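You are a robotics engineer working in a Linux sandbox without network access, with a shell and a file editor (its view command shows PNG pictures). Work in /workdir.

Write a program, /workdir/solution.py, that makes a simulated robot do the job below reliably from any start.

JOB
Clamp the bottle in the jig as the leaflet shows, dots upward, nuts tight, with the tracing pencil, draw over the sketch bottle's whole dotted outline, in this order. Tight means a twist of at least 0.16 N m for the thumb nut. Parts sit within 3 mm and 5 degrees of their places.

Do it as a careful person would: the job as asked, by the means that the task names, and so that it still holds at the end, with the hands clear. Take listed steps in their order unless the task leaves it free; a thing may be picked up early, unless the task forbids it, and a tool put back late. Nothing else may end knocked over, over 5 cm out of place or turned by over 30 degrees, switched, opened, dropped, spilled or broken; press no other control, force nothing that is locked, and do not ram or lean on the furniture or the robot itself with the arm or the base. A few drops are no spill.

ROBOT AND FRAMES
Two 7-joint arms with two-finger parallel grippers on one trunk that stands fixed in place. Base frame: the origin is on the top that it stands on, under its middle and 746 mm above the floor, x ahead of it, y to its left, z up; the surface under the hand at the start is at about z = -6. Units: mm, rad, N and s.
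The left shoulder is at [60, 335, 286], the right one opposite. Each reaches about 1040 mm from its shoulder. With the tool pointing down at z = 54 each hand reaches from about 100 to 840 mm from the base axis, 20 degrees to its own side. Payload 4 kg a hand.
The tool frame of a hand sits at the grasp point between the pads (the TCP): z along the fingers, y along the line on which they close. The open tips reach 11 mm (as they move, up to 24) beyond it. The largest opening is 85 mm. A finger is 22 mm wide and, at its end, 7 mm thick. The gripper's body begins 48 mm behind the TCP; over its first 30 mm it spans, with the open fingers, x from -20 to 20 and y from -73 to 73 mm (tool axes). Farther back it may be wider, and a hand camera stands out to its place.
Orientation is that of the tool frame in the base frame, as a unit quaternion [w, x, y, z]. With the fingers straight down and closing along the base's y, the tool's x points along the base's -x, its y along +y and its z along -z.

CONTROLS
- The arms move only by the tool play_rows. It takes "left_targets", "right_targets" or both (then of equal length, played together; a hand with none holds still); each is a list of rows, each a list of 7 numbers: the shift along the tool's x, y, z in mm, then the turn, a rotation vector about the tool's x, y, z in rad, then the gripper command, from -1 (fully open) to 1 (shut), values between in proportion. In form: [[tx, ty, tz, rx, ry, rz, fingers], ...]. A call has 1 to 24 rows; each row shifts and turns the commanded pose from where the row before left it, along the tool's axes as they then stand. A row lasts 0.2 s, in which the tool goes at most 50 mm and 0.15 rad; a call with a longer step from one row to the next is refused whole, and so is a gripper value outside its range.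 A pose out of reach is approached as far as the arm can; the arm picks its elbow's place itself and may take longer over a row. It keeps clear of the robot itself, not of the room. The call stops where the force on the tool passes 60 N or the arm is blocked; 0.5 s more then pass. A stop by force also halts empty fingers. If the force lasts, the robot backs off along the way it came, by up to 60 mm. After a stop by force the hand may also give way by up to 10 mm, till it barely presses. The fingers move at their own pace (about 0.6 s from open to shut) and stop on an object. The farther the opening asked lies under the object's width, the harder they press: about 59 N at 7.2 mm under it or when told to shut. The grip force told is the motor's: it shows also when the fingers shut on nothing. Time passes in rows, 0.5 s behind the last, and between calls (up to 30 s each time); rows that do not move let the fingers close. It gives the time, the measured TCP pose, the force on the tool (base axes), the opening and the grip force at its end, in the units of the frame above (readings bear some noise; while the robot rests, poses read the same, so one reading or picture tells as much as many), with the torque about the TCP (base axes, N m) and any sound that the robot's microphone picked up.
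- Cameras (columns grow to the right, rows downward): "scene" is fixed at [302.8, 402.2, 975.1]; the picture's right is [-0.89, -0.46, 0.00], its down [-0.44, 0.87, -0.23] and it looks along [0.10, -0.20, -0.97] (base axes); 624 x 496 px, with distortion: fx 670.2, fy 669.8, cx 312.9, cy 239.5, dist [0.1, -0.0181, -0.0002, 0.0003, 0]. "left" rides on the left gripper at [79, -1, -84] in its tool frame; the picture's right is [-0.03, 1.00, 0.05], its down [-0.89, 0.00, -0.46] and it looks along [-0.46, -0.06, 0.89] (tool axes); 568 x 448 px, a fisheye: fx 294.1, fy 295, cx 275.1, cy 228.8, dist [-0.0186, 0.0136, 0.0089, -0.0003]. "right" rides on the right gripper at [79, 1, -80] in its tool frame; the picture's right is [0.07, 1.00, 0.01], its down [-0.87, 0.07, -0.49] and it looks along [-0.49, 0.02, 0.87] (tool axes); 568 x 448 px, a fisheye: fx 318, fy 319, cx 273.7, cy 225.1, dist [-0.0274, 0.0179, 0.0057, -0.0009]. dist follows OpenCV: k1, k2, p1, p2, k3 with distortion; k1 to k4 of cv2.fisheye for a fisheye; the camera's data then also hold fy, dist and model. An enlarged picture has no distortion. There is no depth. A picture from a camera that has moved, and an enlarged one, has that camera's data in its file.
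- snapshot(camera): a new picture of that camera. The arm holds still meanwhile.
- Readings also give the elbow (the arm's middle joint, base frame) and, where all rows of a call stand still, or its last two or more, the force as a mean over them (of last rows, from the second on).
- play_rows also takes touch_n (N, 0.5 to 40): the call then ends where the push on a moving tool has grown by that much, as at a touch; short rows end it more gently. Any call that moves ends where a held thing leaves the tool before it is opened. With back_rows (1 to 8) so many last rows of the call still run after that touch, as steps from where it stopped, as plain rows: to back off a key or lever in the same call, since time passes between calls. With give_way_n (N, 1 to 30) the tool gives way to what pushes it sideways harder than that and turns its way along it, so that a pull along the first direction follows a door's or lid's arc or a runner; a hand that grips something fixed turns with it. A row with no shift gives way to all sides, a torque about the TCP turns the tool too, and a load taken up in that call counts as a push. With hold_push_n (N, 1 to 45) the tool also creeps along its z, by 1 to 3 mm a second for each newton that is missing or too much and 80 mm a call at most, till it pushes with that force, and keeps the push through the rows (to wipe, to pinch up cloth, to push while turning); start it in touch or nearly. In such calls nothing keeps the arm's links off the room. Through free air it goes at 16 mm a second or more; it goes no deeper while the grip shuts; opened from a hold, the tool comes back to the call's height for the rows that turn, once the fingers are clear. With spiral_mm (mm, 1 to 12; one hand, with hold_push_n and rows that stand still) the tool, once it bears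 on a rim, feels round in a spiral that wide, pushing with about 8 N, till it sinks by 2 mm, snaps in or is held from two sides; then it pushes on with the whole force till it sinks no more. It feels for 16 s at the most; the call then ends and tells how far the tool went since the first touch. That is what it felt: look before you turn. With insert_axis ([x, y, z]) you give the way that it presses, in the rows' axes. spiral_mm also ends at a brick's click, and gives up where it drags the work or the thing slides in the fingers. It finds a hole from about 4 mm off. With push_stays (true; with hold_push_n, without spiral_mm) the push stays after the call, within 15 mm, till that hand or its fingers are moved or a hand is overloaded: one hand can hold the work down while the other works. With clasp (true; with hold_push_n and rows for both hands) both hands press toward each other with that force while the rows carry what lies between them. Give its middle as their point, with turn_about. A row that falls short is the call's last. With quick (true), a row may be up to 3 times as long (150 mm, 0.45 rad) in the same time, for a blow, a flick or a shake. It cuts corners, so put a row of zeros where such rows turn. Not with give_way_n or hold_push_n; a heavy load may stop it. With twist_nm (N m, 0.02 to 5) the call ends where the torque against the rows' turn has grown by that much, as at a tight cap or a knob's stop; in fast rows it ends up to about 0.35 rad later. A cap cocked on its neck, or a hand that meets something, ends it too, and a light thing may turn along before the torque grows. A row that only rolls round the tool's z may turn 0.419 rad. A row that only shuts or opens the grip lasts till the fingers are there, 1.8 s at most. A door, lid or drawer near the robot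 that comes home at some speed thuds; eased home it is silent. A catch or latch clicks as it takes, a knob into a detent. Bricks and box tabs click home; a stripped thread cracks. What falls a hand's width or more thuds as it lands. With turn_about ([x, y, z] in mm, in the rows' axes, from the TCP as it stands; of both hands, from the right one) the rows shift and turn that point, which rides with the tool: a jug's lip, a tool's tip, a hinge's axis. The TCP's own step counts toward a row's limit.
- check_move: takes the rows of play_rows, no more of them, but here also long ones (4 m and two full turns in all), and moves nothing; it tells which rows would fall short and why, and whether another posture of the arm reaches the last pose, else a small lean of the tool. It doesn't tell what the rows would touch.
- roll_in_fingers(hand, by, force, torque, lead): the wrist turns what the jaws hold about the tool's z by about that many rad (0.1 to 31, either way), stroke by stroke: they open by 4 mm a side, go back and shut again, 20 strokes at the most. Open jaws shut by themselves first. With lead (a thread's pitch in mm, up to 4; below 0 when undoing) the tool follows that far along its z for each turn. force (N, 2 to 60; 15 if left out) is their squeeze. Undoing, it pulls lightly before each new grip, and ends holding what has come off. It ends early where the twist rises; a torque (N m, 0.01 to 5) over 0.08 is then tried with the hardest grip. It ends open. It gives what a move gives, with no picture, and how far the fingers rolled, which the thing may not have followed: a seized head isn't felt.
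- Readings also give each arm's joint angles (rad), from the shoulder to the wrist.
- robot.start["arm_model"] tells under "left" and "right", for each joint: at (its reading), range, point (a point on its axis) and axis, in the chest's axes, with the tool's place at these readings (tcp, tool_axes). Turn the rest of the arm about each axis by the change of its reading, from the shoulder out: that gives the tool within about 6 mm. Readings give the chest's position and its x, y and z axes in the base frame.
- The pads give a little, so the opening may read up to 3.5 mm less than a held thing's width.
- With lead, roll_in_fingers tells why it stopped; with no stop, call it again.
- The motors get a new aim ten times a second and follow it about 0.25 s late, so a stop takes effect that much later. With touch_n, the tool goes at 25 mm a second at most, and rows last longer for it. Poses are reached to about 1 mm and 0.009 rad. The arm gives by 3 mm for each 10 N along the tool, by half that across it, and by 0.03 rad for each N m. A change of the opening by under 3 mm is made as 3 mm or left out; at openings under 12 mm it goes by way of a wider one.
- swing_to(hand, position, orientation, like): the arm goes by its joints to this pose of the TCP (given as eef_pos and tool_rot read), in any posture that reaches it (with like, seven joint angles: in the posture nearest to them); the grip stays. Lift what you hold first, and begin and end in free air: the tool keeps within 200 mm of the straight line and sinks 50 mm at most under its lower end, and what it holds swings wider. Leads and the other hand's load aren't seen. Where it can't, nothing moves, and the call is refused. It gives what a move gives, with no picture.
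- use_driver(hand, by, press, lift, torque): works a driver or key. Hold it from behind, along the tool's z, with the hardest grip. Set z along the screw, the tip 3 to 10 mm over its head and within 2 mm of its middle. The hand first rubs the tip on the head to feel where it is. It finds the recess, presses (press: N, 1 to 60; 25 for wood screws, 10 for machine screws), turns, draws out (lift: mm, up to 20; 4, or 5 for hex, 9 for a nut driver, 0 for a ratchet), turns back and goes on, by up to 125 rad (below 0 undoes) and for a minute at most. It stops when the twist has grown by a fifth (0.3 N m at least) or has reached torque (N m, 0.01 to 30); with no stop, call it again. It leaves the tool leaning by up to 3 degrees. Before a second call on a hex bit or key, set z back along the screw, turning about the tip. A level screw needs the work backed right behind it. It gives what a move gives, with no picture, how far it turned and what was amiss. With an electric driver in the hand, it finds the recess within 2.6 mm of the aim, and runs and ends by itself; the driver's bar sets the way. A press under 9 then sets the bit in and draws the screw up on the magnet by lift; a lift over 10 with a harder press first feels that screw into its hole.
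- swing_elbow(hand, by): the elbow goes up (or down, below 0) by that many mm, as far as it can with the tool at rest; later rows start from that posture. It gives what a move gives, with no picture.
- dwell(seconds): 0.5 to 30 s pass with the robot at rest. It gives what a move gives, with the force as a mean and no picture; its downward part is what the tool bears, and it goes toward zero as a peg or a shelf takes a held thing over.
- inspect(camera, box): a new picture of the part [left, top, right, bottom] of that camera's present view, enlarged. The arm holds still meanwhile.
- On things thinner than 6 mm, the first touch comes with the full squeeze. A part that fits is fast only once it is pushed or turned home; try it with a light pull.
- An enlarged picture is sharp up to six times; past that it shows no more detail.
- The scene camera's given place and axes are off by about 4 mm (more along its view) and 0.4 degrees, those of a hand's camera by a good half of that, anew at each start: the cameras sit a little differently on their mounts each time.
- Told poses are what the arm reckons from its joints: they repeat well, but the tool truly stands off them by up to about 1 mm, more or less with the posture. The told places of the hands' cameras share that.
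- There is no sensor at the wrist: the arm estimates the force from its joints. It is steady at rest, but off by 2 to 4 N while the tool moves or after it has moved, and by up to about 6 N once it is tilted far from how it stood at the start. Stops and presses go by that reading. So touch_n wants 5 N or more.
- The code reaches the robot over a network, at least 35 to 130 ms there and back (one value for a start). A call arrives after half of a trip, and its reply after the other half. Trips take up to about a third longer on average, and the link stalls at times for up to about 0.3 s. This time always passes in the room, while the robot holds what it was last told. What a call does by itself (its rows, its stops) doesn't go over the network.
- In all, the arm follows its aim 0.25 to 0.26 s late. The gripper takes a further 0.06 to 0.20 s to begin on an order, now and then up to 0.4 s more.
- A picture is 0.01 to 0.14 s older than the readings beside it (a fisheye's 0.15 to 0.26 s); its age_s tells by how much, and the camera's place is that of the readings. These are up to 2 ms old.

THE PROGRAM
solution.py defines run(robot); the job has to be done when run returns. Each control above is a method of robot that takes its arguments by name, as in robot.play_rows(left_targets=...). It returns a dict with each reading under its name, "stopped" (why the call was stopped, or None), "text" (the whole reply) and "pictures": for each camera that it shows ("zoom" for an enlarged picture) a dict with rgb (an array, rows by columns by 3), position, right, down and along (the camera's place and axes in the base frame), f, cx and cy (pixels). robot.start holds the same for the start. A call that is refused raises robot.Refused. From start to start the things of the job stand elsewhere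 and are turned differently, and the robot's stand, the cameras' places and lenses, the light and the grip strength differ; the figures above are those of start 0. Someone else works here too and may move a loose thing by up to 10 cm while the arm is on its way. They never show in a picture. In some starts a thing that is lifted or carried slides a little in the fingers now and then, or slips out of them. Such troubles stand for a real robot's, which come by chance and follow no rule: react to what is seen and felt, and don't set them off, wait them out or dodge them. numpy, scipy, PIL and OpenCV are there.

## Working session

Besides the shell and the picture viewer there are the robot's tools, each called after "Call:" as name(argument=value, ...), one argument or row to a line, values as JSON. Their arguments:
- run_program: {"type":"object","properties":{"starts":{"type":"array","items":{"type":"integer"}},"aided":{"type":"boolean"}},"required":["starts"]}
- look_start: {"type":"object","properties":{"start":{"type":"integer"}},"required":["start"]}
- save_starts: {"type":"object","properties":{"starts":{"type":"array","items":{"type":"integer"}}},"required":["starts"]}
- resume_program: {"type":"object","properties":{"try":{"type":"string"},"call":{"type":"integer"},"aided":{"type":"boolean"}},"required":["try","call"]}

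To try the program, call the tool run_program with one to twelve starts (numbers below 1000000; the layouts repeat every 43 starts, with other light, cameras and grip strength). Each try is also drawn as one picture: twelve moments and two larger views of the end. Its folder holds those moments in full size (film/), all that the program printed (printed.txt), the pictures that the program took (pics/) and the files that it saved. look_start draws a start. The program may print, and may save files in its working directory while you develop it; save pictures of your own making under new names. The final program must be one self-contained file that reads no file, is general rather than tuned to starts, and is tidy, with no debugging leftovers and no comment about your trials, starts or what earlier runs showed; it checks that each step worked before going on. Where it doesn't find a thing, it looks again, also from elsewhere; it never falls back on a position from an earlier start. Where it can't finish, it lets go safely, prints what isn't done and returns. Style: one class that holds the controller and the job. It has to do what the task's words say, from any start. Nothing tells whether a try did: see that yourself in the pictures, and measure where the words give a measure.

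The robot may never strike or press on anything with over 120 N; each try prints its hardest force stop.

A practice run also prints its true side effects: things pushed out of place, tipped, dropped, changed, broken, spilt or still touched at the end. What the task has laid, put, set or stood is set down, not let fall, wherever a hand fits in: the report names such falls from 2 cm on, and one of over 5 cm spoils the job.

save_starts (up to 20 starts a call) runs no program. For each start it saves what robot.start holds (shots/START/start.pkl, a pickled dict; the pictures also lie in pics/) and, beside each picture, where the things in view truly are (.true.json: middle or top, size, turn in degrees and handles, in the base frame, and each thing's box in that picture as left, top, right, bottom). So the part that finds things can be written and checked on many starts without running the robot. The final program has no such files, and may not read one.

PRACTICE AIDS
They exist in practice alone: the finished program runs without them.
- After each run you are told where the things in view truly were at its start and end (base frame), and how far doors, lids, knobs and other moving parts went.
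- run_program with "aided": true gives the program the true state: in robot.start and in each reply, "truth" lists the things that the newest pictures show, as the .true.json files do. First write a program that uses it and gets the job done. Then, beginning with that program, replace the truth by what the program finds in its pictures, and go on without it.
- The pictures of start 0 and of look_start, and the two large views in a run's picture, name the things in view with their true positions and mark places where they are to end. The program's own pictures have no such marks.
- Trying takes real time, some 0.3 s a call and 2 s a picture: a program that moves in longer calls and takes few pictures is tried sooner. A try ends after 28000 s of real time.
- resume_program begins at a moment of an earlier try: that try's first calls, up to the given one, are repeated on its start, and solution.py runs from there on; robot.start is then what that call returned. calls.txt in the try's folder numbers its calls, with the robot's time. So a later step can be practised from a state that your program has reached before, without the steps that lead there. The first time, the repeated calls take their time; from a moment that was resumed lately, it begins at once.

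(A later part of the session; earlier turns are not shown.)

```bash
cd /workdir && cat src/a_geometry.py src/b_shapes.py src/c_fit.py
```

```text
"""Builds the sketching jig, clamps the bottle in it and traces the bottle's dotted outline.

Lengths are in mm and angles in rad. A pose is a 4 x 4 matrix in the base frame.
"""
import itertools
from contextlib import contextmanager, suppress
from functools import lru_cache, partial

import cv2
import numpy as np
from scipy import ndimage
from scipy.optimize import least_squares
from scipy.sparse.csgraph import connected_components
from scipy.spatial import ConvexHull, cKDTree
from scipy.spatial.distance import cdist
from scipy.spatial.transform import Rotation

HANDS = ("left", "right")
X, Y, Z = np.eye(3)


def other(hand):
    return HANDS[hand == "left"]


# ---------------------------------------------------------------- poses and cameras

def shift(x=0.0, y=0.0, z=0.0):
    pose = np.eye(4)
    pose[:3, 3] = x, y, z
    return pose


def turn(vector):
    pose = np.eye(4)
    pose[:3, :3] = Rotation.from_rotvec(vector).as_matrix()
    return pose


def flat_pose(x, y, z, yaw):
    return shift(x, y, z) @ turn(yaw * Z)


def pointing_down(x, y, z, yaw):
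    """A tool pose with the fingers down and the camera's side toward yaw."""
    return flat_pose(x, y, z, yaw) @ turn(np.pi * X)


def wrapped(angle):
    return (angle + np.pi) % (2 * np.pi) - np.pi


def inverse(pose):
    return np.linalg.inv(pose)


def carried(pose, points):
    return np.asarray(points, float) @ pose[:3, :3].T + pose[:3, 3]


def yaw_of(pose):
    return np.arctan2(pose[1, 0], pose[0, 0])


def level(pose):
    """The frame at a pose's place that has its yaw and no tilt."""
    return flat_pose(*pose[:3, 3], yaw_of(pose))


def grid(*lines):
    return np.array(list(itertools.product(*lines)), float)


def rotation_vector(pose):
    return Rotation.from_matrix(pose[:3, :3]).as_rotvec()


def gap(a, b):
    """Distance and angle between two poses."""
    return norm(a[:3, 3] - b[:3, 3]), norm(rotation_vector(inverse(a) @ b))


def norm(v):
    return np.linalg.norm(v, axis=-1)


def unit(v):
    return v / (norm(v)[..., None] + 1e-12)


def nudged(pose, frame, twist):
    """The pose after a shift and a turn given in the axes, and about the origin, of frame."""
    return frame @ shift(*twist[:3]) @ turn(twist[3:]) @ inverse(frame) @ pose


def told_camera_pose(picture):
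    pose = shift(*picture["position"])
    axes = np.column_stack([picture["right"], picture["down"], picture["along"]])
    pose[:3, :3] = Rotation.from_matrix(axes).as_matrix()
    return pose


def project(view, points):
    """Pixels of base-frame points in a view (a picture that carries its camera's pose)."""
    p = (points - view["pose"][:3, 3]) @ view["pose"][:3, :3]
    k = view.get("dist")
    if view.get("model") == "fisheye":
        r = norm(p[..., :2]) + 1e-9
        t = np.minimum(np.arctan2(r, p[..., 2]), 1.6)
        t2 = t * t
        xy = p[..., :2] * (t * (1 + t2 * (k[0] + t2 * (k[1] + t2 * (k[2] + t2 * k[3])))) / r)[..., None]
    else:
        xy = np.clip(p[..., :2] / np.maximum(p[..., 2:], 1e-3), -20, 20)
        if k is not None:
            r2 = np.minimum((xy * xy).sum(-1, keepdims=True), 1.5)
            xy = xy * (1 + r2 * (k[0] + r2 * (k[1] + r2 * k[4])))
    return xy * [view["f"], view.get("fy", view["f"])] + [view["cx"], view["cy"]]


def in_picture(view, pixels, margin=2):
    height, width = view["rgb"].shape[:2]
    return ((pixels > margin) & (pixels < [width - 1 - margin, height - 1 - margin])).all(-1)


def sight_lines(view, pixels):
    """Unit rays through pixels of an undistorted view."""
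    xy = (np.asarray(pixels, float) - [view["cx"], view["cy"]]) / view["f"]
    return unit(np.concatenate([xy, np.ones_like(xy[..., :1])], -1)) @ view["pose"][:3, :3].T


def sample(image, pixels):
    pixels = pixels.astype(np.float32)
    return cv2.remap(image, pixels[..., 0], pixels[..., 1], cv2.INTER_LINEAR, borderMode=cv2.BORDER_REPLICATE)


def tones(view, blur):
    """The smoothed logarithm of a view's colours, in which contrast doesn't depend on the light."""
    blur = round(float(2 ** (round(2 * np.log2(max(blur, 0.7))) / 2)), 2)
    store = view.setdefault("tones", {})
    if blur not in store:
        store[blur] = np.log(cv2.GaussianBlur(view["rgb"].astype(np.float32), (0, 0), blur) + 30)
    return store[blur]


# ---------------------------------------------------------------- shapes of the kit and of the hand
# A shape has sampled edges, round surfaces whose silhouette depends on the eye, and convex solids.
# Its frame lies under its middle, with x along its length.

JIG, BELLY_CHOCK, NECK_CHOCK, BAR = "jig base", "belly chock", "neck chock", "clamp bar"
BOTTLE, REST, PENCIL, PENCIL_BLOCK = "sketch bottle", "bottle rest", "tracing pencil", "pencil block"
NUTS, LEAFLET = ("first thumb nut", "second thumb nut"), "leaflet"
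NUT_SIDES = dict(zip(NUTS, (1, -1)))
KIT = (JIG, BOTTLE, PENCIL, BAR, NECK_CHOCK, BELLY_CHOCK, *NUTS)
ROUND = (*NUTS, PENCIL, PENCIL_BLOCK)
HOLDERS = {BOTTLE: REST, PENCIL: PENCIL_BLOCK}
# The ranges of log(red / green), log(green / blue) and log(brightness / the table's brightness).
TINTS = {
    JIG: [(-0.2, 0.25), (-0.2, 0.3), (-1.4, -0.05)],
    BOTTLE: [(-0.15, 0.27), (-0.15, 0.3), (-0.05, 1.2)],
    PENCIL: [(-3.0, -0.25), (-0.5, 0.6), (-1.4, 0.5)],
    BAR: [(0.6, 2.5), (-0.7, 1.2), (-0.45, 1.0)],
    NECK_CHOCK: [(0.15, 0.72), (0.0, 0.8), (-1.5, -0.15)],
    BELLY_CHOCK: [(0.08, 0.52), (0.17, 0.8), (-0.45, 0.8)],
    PENCIL_BLOCK: [(-0.1, 0.65), (0.1, 1.2), (-0.7, 0.8)],
    **dict.fromkeys(NUTS, [(0.0, 0.62), (0.45, 3.0), (-0.7, 0.9)]),
}

HOLE_OFFSET = 37.0
PLATE_END, PLATE_SIDE, PLATE_TOP, PEG_TOP, STUD_TOP = 115.0, 60.0, 20.0, 42.2, 100.2
PEG_X, STUD_X, STOP_X = 44.0, -65.0, 83.5
NUT_HEIGHT, BLOCK_HEIGHT, PENCIL_IN_BLOCK, BOTTLE_IN_REST = 14.0, 46.0, 12.0, 38.5
BOTTLE_IN_JIG, BAR_IN_JIG, NUT_IN_JIG, THREAD_TOP = 60.5, 60.5, 84.3, 90.5
LEAD, TIGHT, HOLDING_PUSH, PENCIL_PIVOT = 1.0, 0.16, 22.0, 58.0
TUCKED, HANDY = (170.0, 450.0), (380.0, 0.0)
# The bottle's frame lies on its axis, with x toward its bottom and z toward the dots.
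BOTTLE_NECK = [(-82.7, 0), (-82.7, 14.1), (-80.7, 14.8), (-76, 14.4), (-50, 14.9)]
BOTTLE_BODY = [(-50, 14.9), (-47, 17.7), (-42.5, 19.1), (-5, 23.9), (10, 26.2), (20, 26.2), (32, 25.9), (58, 25.9),
               (68, 26.2), (74, 25.9), (78.5, 24.5), (81.5, 19), (82, 14), (82, 0)]
FACETS, FACET_PHASE = 24, 0.34
# Spots in the jig's frame on which a hand may press, and the farthest points that the pencil's tip goes to.
BOTTLE_SPOTS = [(75, 0, 86.3), (-28, 0, 81.5)]
PLATE_SPOTS = [(x, y, PLATE_TOP) for x in (92, -18, -96) for y in (-45, 45)]
DRAWING_BOUNDS = [(0, 0, 85), (63, 0, 85), (42, -22, 76), (42, 22, 76), (20, 0, 115)]
PAD_LENGTH, PAD_WIDTH, PAD_THICKNESS = 37.5, 22.0, 7.0
HAND_CORNERS = [(x, side * y, z) for x, y, z in ((102, 17, -76), (20, 70, -66), (-20, 70, -66)) for side in (-1, 1)]


def hull(points):
    return np.unique(ConvexHull(np.asarray(points, float)).equations.round(5), axis=0)


def segment(a, b, spacing=1.5):
    a, b = np.asarray(a, float), np.asarray(b, float)
    count = int(np.clip(norm(b - a) / spacing, 2, 60))
    inset = min(1.5 / norm(b - a), 0.3)
    points = a + np.outer(np.linspace(inset, 1 - inset, count), b - a)
    return np.hstack([points, np.tile(unit(b - a), (count, 1))])


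def circle(centre, radius, count):
    angles = np.linspace(0, 2 * np.pi, count, endpoint=False)
    out = np.outer(np.cos(angles), X) + np.outer(np.sin(angles), Y)
    return np.hstack([centre + radius * out, np.cross(Z, out)])


def prism(profile, near, far, pieces=None, spacing=1.5):
    """A polygon in x and z, drawn out along y; pieces are its convex parts."""
    edges = []
    for (x0, z0), (x1, z1) in zip(profile, profile[1:] + profile[:1]):
        edges += [segment((x0, y, z0), (x1, y, z1), spacing) for y in (near, far)]
        edges.append(segment((x0, near, z0), (x0, far, z0), spacing))
    solids = [hull([(x, y, z) for x, z in piece for y in (near, far)]) for piece in pieces or [profile]]
    return dict(edges=edges, solids=solids)


def block(x0, x1, y0, y1, z0, z1, spacing=1.5):
    return prism([(x0, z0), (x1, z0), (x1, z1), (x0, z1)], y0, y1, spacing=spacing)


def lathe(frame, profile, spacing=1.5):
    """A round body along the z of frame; profile lists heights and radii, from bottom to top."""
    heights, radii = np.transpose(profile)
    at = np.arange(heights[0] + spacing / 2, heights[-1], spacing)
    slope = (np.interp(at + 0.1, heights, radii) - np.interp(at - 0.1, heights, radii)) / 0.2
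    creases = []
    for below, (height, radius), above in zip(profile, profile[1:], profile[2:]):
        ring = circle(height * Z, radius, max(12, int(2 * np.pi * radius / spacing)))
        out = np.cross(ring[:, 3:], Z)
        normals = [(height - below[0]) * out - (radius - below[1]) * Z, (above[0] - height) * out - (above[1] - radius) * Z]
        creases.append(np.stack([carried(frame, ring[:, :3]), *[v @ frame[:3, :3].T for v in (ring[:, 3:], *normals)]], 1))
    skin = np.vstack([circle(h * Z, r, 12)[:, :3] for h, r in profile])
    return dict(rounds=[(frame, at, np.interp(at, heights, radii), slope)], creases=creases,
                solids=[hull(carried(frame, skin))], skin=[carried(frame, skin)])


def rims(*circles):
    return dict(edges=[circle(*c) for c in circles])


def assemble(*pieces, radius=50.0, vague=0.25):
    """One shape of several pieces; vague is how closely, in mm, real edges follow it."""
    def joined(key):
        return [item for piece in pieces for item in piece.get(key, [])]

    edges = np.vstack([np.zeros((0, 6)), *joined("edges")])
    return dict(edges=edges, creases=np.vstack([np.zeros((0, 4, 3)), *joined("creases")]), rounds=joined("rounds"),
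                solids=joined("solids"), skin=np.vstack([edges[::3, :3], *joined("skin")]), radius=radius, vague=vague)


def notched_block(width, height, mouth, depth, bore, notch_up):
    """A chock or the clamp bar: a block with a V notch and a hole at each end."""
    floor, level = mouth - depth, height - depth
    half = [(46, 0), (46, height), (mouth, height), (floor, level)]
    profile = half + [(-x, z) for x, z in reversed(half)]
    pieces = [[(-46, 0), (46, 0), (46, level), (-46, level)], half + [(floor, 0)],
              [(-x, z) for x, z in half + [(floor, 0)]]]
    if not notch_up:
        profile, *pieces = [[(x, height - z) for x, z in p] for p in (profile, *pieces)]
    holes = rims(*[((x, 0, z), bore / 2, 30) for x in (-HOLE_OFFSET, HOLE_OFFSET) for z in (0, height)])
    pinches = [(axis, size, (x, 0, height / 2)) for axis, size in ((Y, width), (Z, height)) for x in (-35, 35)]
    return dict(assemble(prism(profile, -width / 2, width / 2, pieces), holes), pinches=pinches)


def pin_pair(x, top, radius):
    """The pegs or the studs, as pieces."""
    profile = [(PLATE_TOP, radius), (top - 2, radius), (top, 0.68 * radius), (top, 0)]
    return [lathe(shift(x, y), profile, (top - PLATE_TOP) / 30) for y in (-HOLE_OFFSET, HOLE_OFFSET)] + [
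        rims(*[((x, y, z), r, 20) for y in (-HOLE_OFFSET, HOLE_OFFSET) for z, r in profile[::2]])]


def jig_shape():
    return assemble(block(-PLATE_END, PLATE_END, -PLATE_SIDE, PLATE_SIDE, 4, PLATE_TOP - 0.8, 4),
                    block(STOP_X, 95.5, -20, 20, PLATE_TOP, 55.7),
                    *pin_pair(PEG_X, PEG_TOP, 4), *pin_pair(STUD_X, STUD_TOP, 3), radius=130.0)


def tip_reach(opening):
    """How far the finger tips reach beyond the TCP."""
    return np.sqrt(57.15 ** 2 - (opening / 2 - 5.2) ** 2) - 32.7


def tip_corners(opening):
    side = opening / 2 + PAD_THICKNESS
    return grid((-PAD_WIDTH / 2, PAD_WIDTH / 2), (-side, side), [tip_reach(opening)])


@lru_cache(maxsize=None)
def hand_solids(opening):
    """Convex parts of the hand in the tool frame: pads, fingers, links and palm, then what lies behind the lens."""
    tip, pad = tip_reach(opening), opening / 2

    def part(x0, x1, section):
        return hull([(x, y, z) for x in (x0, x1) for y, z in section])

    def pair(half, section):
        return [part(-half, half, [(side * y, z) for y, z in section]) for side in (-1, 1)]

    def box(y0, y1, z0, z1):
        return list(itertools.product((y0, y1), (z0, z1)))

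    return (pair(PAD_WIDTH / 2, box(pad, pad + PAD_THICKNESS, tip - PAD_LENGTH, tip))
            + pair(8, box(pad + PAD_THICKNESS, pad + 14.5, tip - 42, tip - 6))
            + pair(20, [(pad + 1, tip - 40), (pad + 8, tip - 37.5), (pad + 30, tip - 45), (pad + 34, tip - 53),
                        (70, tip - 92), (68, tip - 106), (35, -100), (6, -82)])
            + [part(-20, 20, [(-22, -48), (22, -48), (-43, -80), (43, -80)]),
               part(-38, 38, box(-43, 43, -160, -78)), part(-62, 0, box(-21, 21, -128, -86)),
               part(40, 102, box(-17, 17, -125, -76)), part(0, 82, box(-46, 46, -180, -136)),
               part(-44, 44, box(-44, 44, -350, -160))])


def pressing_holds(spots):
    """Ways to press on the spots with shut fingers. A hold is a cost, a tool pose in the jig's frame and a width."""
    holds = []
    for spot, lean, toward, spin in itertools.product(spots, (0, 0.4, 0.75, 1.05), np.arange(12) * np.pi / 6, np.arange(4) * np.pi / 2):
        tool = turn(toward * Z) @ turn(lean * Y) @ pointing_down(0, 0, 0, spin)
        corners = carried(tool, tip_corners(0))
        if (lean or not spin) and spot[1] * tool[1, 2] < 14:
            holds.append((12 * lean ** 2, shift(*spot - corners[corners[:, 2] < corners[:, 2].min() + 1].mean(0)) @ tool, 0))
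    return holds


def gripping_holds():
    """Ways to grip the bottle at either end of its outline, with the pads flat on its facets."""
    holds = []
    for x, lean, facet, spin in itertools.product((72, 0, -15), np.arange(0.15, 1.3, 0.15), range(-3, 3), (0, np.pi)):
        roll = (facet + FACET_PHASE) * 2 * np.pi / FACETS
        tool = (shift(x, 0, BOTTLE_IN_JIG) @ turn(roll * X) @ turn(np.sign(x - 30) * lean * Y)
                @ pointing_down(0, 0, tip_reach(2 * BELLY_RADIUS) - 12, spin))
        holds.append((6 * lean ** 2 + 15 * roll ** 2, tool, 2 * np.interp(x, *np.transpose(BOTTLE_BODY))))
    return holds


def pads_shape(front=10.0, tip=9.0, length=35.0, inner=44.8, outer=49.95):
    """The light strips on the open pads that the hand's camera looks at."""
    edges = []
    for y0, y1 in ((inner, outer), (-inner, -outer)):
        edges += [segment((front, y, tip - length), (front, y, tip - 6), 1.0) for y in (y0, y1)]
        edges += [segment((front, y0, z), (front, y1, z), 0.4) for z in (tip - length, tip)]
    return assemble(dict(edges=edges), vague=0.15)


def pencil_shape(low=34.5, high=73.0, end=110.5, sleeve=8.4, body=3.8, cone=16.0):
    """Its frame lies at its tip, with z along it."""
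    return assemble(lathe(np.eye(4), [(0, 0), (0, 0.5), (cone, body), (low, body)], 1.0),
                    lathe(np.eye(4), [(low, body), (low, sleeve), (high, sleeve), (high, body)], 1.0),
                    lathe(np.eye(4), [(high, body), (end, body), (113, 0)], 1.0), radius=60.0, vague=0.4)


def pencil_block_shape():
    """The hole in the block, and the room that the block takes however it is turned."""
    room = [circle(z * Z, radius, 40)[:, :3] for z, radius in ((0, 35), (BLOCK_HEIGHT, 35), (BLOCK_HEIGHT, 20))]
    core = hull(np.vstack(room[:2]) * [0.7, 0.7, 1])
    return assemble(rims((BLOCK_HEIGHT * Z, 4.9, 60)), dict(skin=room, solids=[core]), radius=35.0)


def rest_shape():
    """The bottle's rest, in the frame of the bottle that lies in it."""
    return assemble(block(-84, 66, -36, 36, -BOTTLE_IN_REST, -33), block(-76, -58, -36, 36, -33, -5),
                    block(36, 60, -36, 36, -33, -12))


def leaflet_shape():
    """The most room that the leaflet and its prop take; the frame lies at the middle of its foot, y pointing back."""
    slices = [segment((x, 0, 0), (x, 145, 290), 5) for x in np.linspace(-232, 232, 20)]
    slices += [segment((x, 145, 290), (x, 215, 0), 5) for x in (-232, 0, 232)]
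    return assemble(dict(edges=[*slices, segment((-232, 145, 290), (232, 145, 290), 5)]))


def in_work_area(points):
    """Which points in the leaflet's frame lie before it or beside it."""
    return points[..., 1] < 130 * (np.abs(points[..., 0]) > 230)


def gripped(shape, width, tips, spins=2, offsets=(0,), rolls=(0,), leans=(0, 0.15, -0.15, 0.3, -0.3, 0.45, -0.45)):
    """A shape with the ways to take it: its width between the pads, and the height of the finger tips on it.

    A grip is a cost, which is least for a plain one, a tool pose in the shape's frame and a width.
    """
    grips = []
    for lean, roll, along, spin in itertools.product(leans, rolls, offsets, range(spins)):
        pose = (turn(roll * X) @ flat_pose(along, 0, tips + 0.4 * PAD_WIDTH * abs(lean), 2 * np.pi * spin / spins)
                @ turn(lean * Y) @ pointing_down(0, 0, tip_reach(width), 0))
        grips.append((40 * np.hypot(lean, roll) + 0.25 * abs(along - offsets[0]), pose, width))
    return dict(shape, width=width, grips=sorted(grips, key=lambda grip: grip[0]))


def nut_shape():
    return assemble(lathe(np.eye(4), [(4, 11.8), (NUT_HEIGHT, 11.8)]), lathe(np.eye(4), [(0, 7), (4, 7)]),
                    rims((NUT_HEIGHT * Z, 11.6, 70), (4 * Z, 11.7, 50), (NUT_HEIGHT * Z, 3.8, 40), (0 * Z, 6.9, 40), (0 * Z, 3.8, 30)),
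                    radius=12.0)


def pinched_round(shape, height):
    return dict(shape, pinches=[(axis, shape["width"], height * Z) for axis in circle(0 * Z, 1, 12)[:6, :3]])


SHAPES = {
    JIG: gripped(jig_shape(), 40, 32, offsets=(97,)),
    BELLY_CHOCK: gripped(notched_block(24, 30, 26.8, 21.7, 8.7, True), 24, 4, offsets=(0, -16, 16)),
    NECK_CHOCK: gripped(notched_block(22, 40, 21.5, 18, 6.8, True), 22, 13, offsets=(0, -16, 16)),
    BAR: gripped(notched_block(22, 24, 21.5, 17, 7.0, False), 22, 15, offsets=(0, -16, 16)),
    BOTTLE: gripped(assemble(*[lathe(turn(np.pi / 2 * Y), part) for part in (BOTTLE_NECK, BOTTLE_BODY)],
                             radius=85.0, vague=0.4), 52, -15, offsets=(12, 0), rolls=(0, -0.2, 0.2, -0.4, 0.4)),
    PENCIL: pinched_round(gripped(pencil_shape(), 17, 44, spins=16, leans=(0, 0.15, -0.15, 0.3, 0.45)), PENCIL_PIVOT),
    **dict.fromkeys(NUTS, pinched_round(gripped(nut_shape(), 24, 3.5, spins=16), 9)),
    PENCIL_BLOCK: pencil_block_shape(),
    REST: rest_shape(),
    LEAFLET: leaflet_shape(),
}


def middle_of(shape):
    return (shape["skin"].min(0) + shape["skin"].max(0)) / 2


def depth_in(shape, points):
    """How deep points in a shape's frame lie in its solids."""
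    return np.max([-(points @ faces[:, :3].T + faces[:, 3]).max(1) for faces in shape["solids"]], 0)


@lru_cache(maxsize=None)
def core(name):
    """Points well inside a thing."""
    skin = SHAPES[name]["skin"]
    points = np.random.default_rng(0).uniform(skin.min(0), skin.max(0), (600, 3))
    return points[depth_in(SHAPES[name], points) > 2.5][:40]


def resting(name, rotation):
    """The pose in which a thing, turned by a rotation vector, rests on the origin."""
    pose = turn(rotation) @ shift(*-middle_of(SHAPES[name]))
    return shift(z=-carried(pose, SHAPES[name]["skin"])[:, 2].min()) @ pose


def stances(name, upset):
    """Poses of a thing over the origin, each with how many turns about the upright look alike.

    Upset 0 is how the thing is laid out, 1 how it may lie flat after a fall, and 2 how it may lean on something.
    """
    is_round = name in ROUND
    alike = 99 if is_round else 1 if name in (JIG, BOTTLE) else 2
    if upset == 0 or name in (JIG, PENCIL_BLOCK):
        return [(shift(z={BOTTLE: BOTTLE_IN_REST, PENCIL: PENCIL_IN_BLOCK}.get(name, 0)), alike)]
    if upset == 1:
        turns = [(0 * X, alike), (np.pi / 2 * Y, 1), (np.pi * X, alike), (np.pi / 2 * X, 1)]
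        turns, heights = {BOTTLE: turns[:1], PENCIL: turns[1:2]}.get(name, turns[:3] if is_round else turns), (0, PLATE_TOP)
    else:
        pitches = np.arange(1, 12) * np.pi / 12 if is_round else np.arange(-3 if name == BOTTLE else 0, 5) * 0.25
        rolls = [0] if is_round or name == BOTTLE else np.arange(16) * np.pi / 8
        turns, heights = [(rotation_vector(turn(a * Y) @ turn(b * X)), 1) for a in pitches for b in rolls], (0, PLATE_TOP, 45)
    return [(shift(z=height) @ resting(name, rotation), count) for rotation, count in turns for height in heights]


def turning_grips(name, pose):
    """Grips on a thing at any pose, leaning so far that the hand can turn it onto another face."""
    floor, grips = carried(pose, SHAPES[name]["skin"])[:, 2].min() + 2.5, []
    for (axis, width, point), side in itertools.product(SHAPES[name].get("pinches", []), (-1, 1)):
        closing, over = side * pose[:3, :3] @ axis, shift(*carried(pose, point))
        if abs(closing[2]) < (0.2 if name == PENCIL else 0.75):
            down = unit(closing * closing[2] - Z)
            over[:3, :3] = np.column_stack([np.cross(closing, down), closing, down])
            for lean in (0, 0.3, -0.3, 0.6, -0.6, 0.8, -0.8, 0.97, -0.97):
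                tool = over @ turn(lean * Y) @ shift(z=9 - tip_reach(width))
                lift = max(0, floor - carried(tool, tip_corners(width))[:, 2].min())
                grips.append((8 + 10 * abs(closing[2]) + 6 * abs(abs(lean) - 0.8), inverse(pose) @ shift(z=lift) @ tool, width))
    return grips


# ---------------------------------------------------------------- fitting shapes to pictures

def hidden(points, eye, bodies):
    """Which points the bodies, as (solids, pose) pairs, screen from the eye."""
    screened = np.zeros(len(points), bool)
    for solids, pose in bodies:
        back = inverse(pose)
        local, local_eye = carried(back, points), carried(back, eye)
        for faces in solids:
            start = local @ faces[:, :3].T + faces[:, 3] + 0.15
            slope = (local_eye - local) @ faces[:, :3].T + 1e-9
            cut = -start / slope
            screened |= np.where(slope < 0, cut, 0).max(1).clip(0) < np.where(slope > 0, cut, 1).min(1)
    return screened


def outline(shape, eye):
    """Points and tangents of a shape's edges and of its silhouette from an eye in its own frame."""
    creases = shape["creases"]
    creases = creases[((eye - creases[:, :1]) * creases[:, 2:]).sum(-1).prod(1) < 0]
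    points, tangents = [shape["edges"][:, :3], creases[:, 0]], [shape["edges"][:, 3:], creases[:, 1]]
    for frame, height, radius, slope in shape["rounds"]:
        e = carried(inverse(frame), eye)
        cosine = (radius + slope * (e[2] - height)) / (np.hypot(e[0], e[1]) + 1e-9)
        ok = np.abs(cosine) < 0.98
        for side in (-1, 1):
            angle = np.arctan2(e[1], e[0]) + side * np.arccos(cosine[ok])
            out = np.outer(np.cos(angle), X) + np.outer(np.sin(angle), Y)
            points.append(carried(frame, out * radius[ok, None] + np.outer(height[ok], Z)))
            tangents.append(unit(out * slope[ok, None] + Z) @ frame[:3, :3].T)
    return np.vstack(points), np.vstack(tangents)


def edge_profiles(shape, pose, views, frame, reach, others, steps=15):
    """Contrast across the visible edges of a shape, sampled to reach mm on either side of them.

    Gives, for each edge point, the contrasts, the spacing of the samples in mm, and how far the edge
    moves for each part of a twist in frame.
    """
    found = [(np.zeros((0, 2 * steps + 1)), np.zeros(0), np.zeros((0, 6)))]
    for view in views:
        eye = view["pose"][:3, 3]
        points, tangents = outline(shape, carried(inverse(pose), eye))
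        points, tangents = carried(pose, points), tangents @ pose[:3, :3].T
        across = np.cross(tangents, unit(points - eye))
        ok = in_picture(view, project(view, points), 5) & (norm(across) > 0.2)
        ok[ok] = ~hidden(points[ok], eye, [(shape["solids"], pose), *view["screens"], *others])
        if not ok.any():
            continue
        points, tangents, across = points[ok], tangents[ok], unit(across[ok])
        pixels = project(view, points)
        along = unit(project(view, points + 0.1 * tangents) - pixels)
        per_mm = (project(view, points + 0.1 * across) - pixels) * 10
        per_mm -= along * (per_mm * along).sum(1, keepdims=True)
        scale = np.median(norm(per_mm))
        spacing = max(reach / steps, 0.3 / scale)
        blur = max(1.0, 0.8 * spacing * scale)
        line = pixels[:, None] + per_mm[:, None] * (np.arange(-steps, steps + 1) * spacing)[:, None]
        image = tones(view, blur)
        over, beside = blur * unit(per_mm)[:, None], 1.5 * blur * along[:, None]
        ahead = [sample(image, line + over + k * beside) for k in (-1, 0, 1)]
        behind = [sample(image, line - over + k * beside) for k in (-1, 0, 1)]
        contrast = norm(sum(ahead) - sum(behind)) / 3
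        askew = norm(ahead[2] + behind[2] - ahead[0] - behind[0]) / 3
        lever = np.cross(points - frame[:3, 3], across)
        found.append(((contrast - askew).clip(0), np.full(len(points), spacing),
                      np.hstack([across @ frame[:3, :3], lever @ frame[:3, :3]])))
    return [np.concatenate(part) for part in zip(*found)]


def search_pose(shape, pose, views, frame, spans, others=()):
    """The pose with the strongest edges among all twists in frame that stay within spans."""
    spans = np.asarray(spans, float)
    reach = norm(spans[:3]) + 0.5 * norm(spans[3:]) * shape["radius"]
    contrast, spacing, motion = edge_profiles(shape, pose, views, frame, reach, others, steps=24)
    if len(contrast) < 12:
        return pose
    some = slice(None, None, 1 + len(contrast) // 350)
    merit = np.pad(contrast / (contrast + 0.06), ((0, 0), (1, 1)))[some]
    counts = (25, 25, 25, 11, 11, 11) if np.count_nonzero(spans[:3]) < 3 else (17, 17, 17, 5, 5, 5)
    ranges = [np.linspace(-s, s, n) if s else [0.0] for s, n in zip(spans, counts)]
    twists = np.stack(np.meshgrid(*ranges), -1).reshape(-1, 6)
    cells = (twists @ (motion / spacing[:, None])[some].T + 25.5).astype(int).clip(0, 50)
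    return nudged(pose, frame, twists[merit[np.arange(len(merit)), cells].sum(1).argmax()])


def nearest_edges(contrast, spacing):
    """For each profile the offset in mm of its best peak near the middle, and that peak's contrast."""
    steps = contrast.shape[1] // 2
    left, middle, right = contrast[:, :-2], contrast[:, 1:-1], contrast[:, 2:]
    offsets = np.arange(1 - steps, steps)
    merit = np.where((middle >= left) & (middle > right), middle / (middle + 0.08), 0)
    best = np.arange(len(contrast)), (merit * np.exp(-2 * (offsets / steps) ** 2)).argmax(1)
    bend = np.minimum(left[best] + right[best] - 2 * middle[best], -1e-9)
    fraction = (0.5 * (left[best] - right[best]) / bend).clip(-0.5, 0.5)
    return (offsets[best[1]] + fraction) * spacing, np.where(merit[best] > 0, middle[best], 0)


def refine_pose(shape, pose, views, frame, slack, others=(), reaches=(2.0, 1.2, 1.0)):
    """Least-squares fit to the nearest edges; slack is how much each part of a twist in frame may give.

    Gives the pose and its support: the share of the visible edges that the pictures show, taken
    along the frame's x or y, whichever is less.
    """
    stiffness = 1 / np.maximum(slack, 1e-7) ** 2
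    total, support = np.zeros(6), 0.0
    for reach in reaches:
        contrast, spacing, motion = edge_profiles(shape, pose, views, frame, reach, others)
        if len(contrast) < 12:
            return pose, 0.0
        offset, strength = nearest_edges(contrast, spacing)
        noise = np.maximum(3 * spacing, shape["vague"])
        twist = np.zeros(6)
        for width in (3, 2, 1, 1):
            miss = (offset - motion @ twist) / (width * noise)
            weight = strength ** 2 / (strength ** 2 + 0.04 ** 2) / (1 + miss ** 2) ** 2 / (2 * noise) ** 2
            normal = (motion.T * weight) @ motion + np.diag(stiffness)
            twist = np.linalg.solve(normal, motion.T @ (weight * offset) - stiffness * total)
        pose, total = nudged(pose, frame, twist), total + twist
        met = (np.abs(offset - motion @ twist) < 1.7 * noise) & (strength > 0.035)
        support = min(np.average(met, weights=motion[:, axis] ** 2 + 1e-6) for axis in (0, 1))
    return pose, float(support)


def fit_near(name, pose, view, others, span, tilt=0.0):
    """Fits a thing at rest within span mm of a pose; gives the pose and its support.

    One picture tells little about how far away a small round thing is, so that keeps its height.
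    """
    shape, standing = SHAPES[name], abs(pose[2, 2]) > 0.999 and name in ROUND
    depth, spin = (0, 0) if standing else (min(2, shape["radius"] / 20), 4 / shape["radius"])
    frame, reaches = level(pose @ shift(*middle_of(shape))), (2.0, 1.2, 1.0)
    if np.abs(pose[2, :3]).max() < 0.999:
        tilt, reaches = 0.15, (5.0, 4.0, 3.0, *reaches)
    seen = search_pose(shape, pose, [view], frame, [span, span, 0, 0, 0, spin], others)
    frame = seen @ inverse(pose) @ frame
    seen = search_pose(shape, seen, [view], frame, [2, 2, 1.5 * depth, 0, 0, spin / 6], others)
    return refine_pose(shape, seen, [view], frame, [3, 3, depth + 40 * tilt, tilt, tilt, spin], others, reaches)
```

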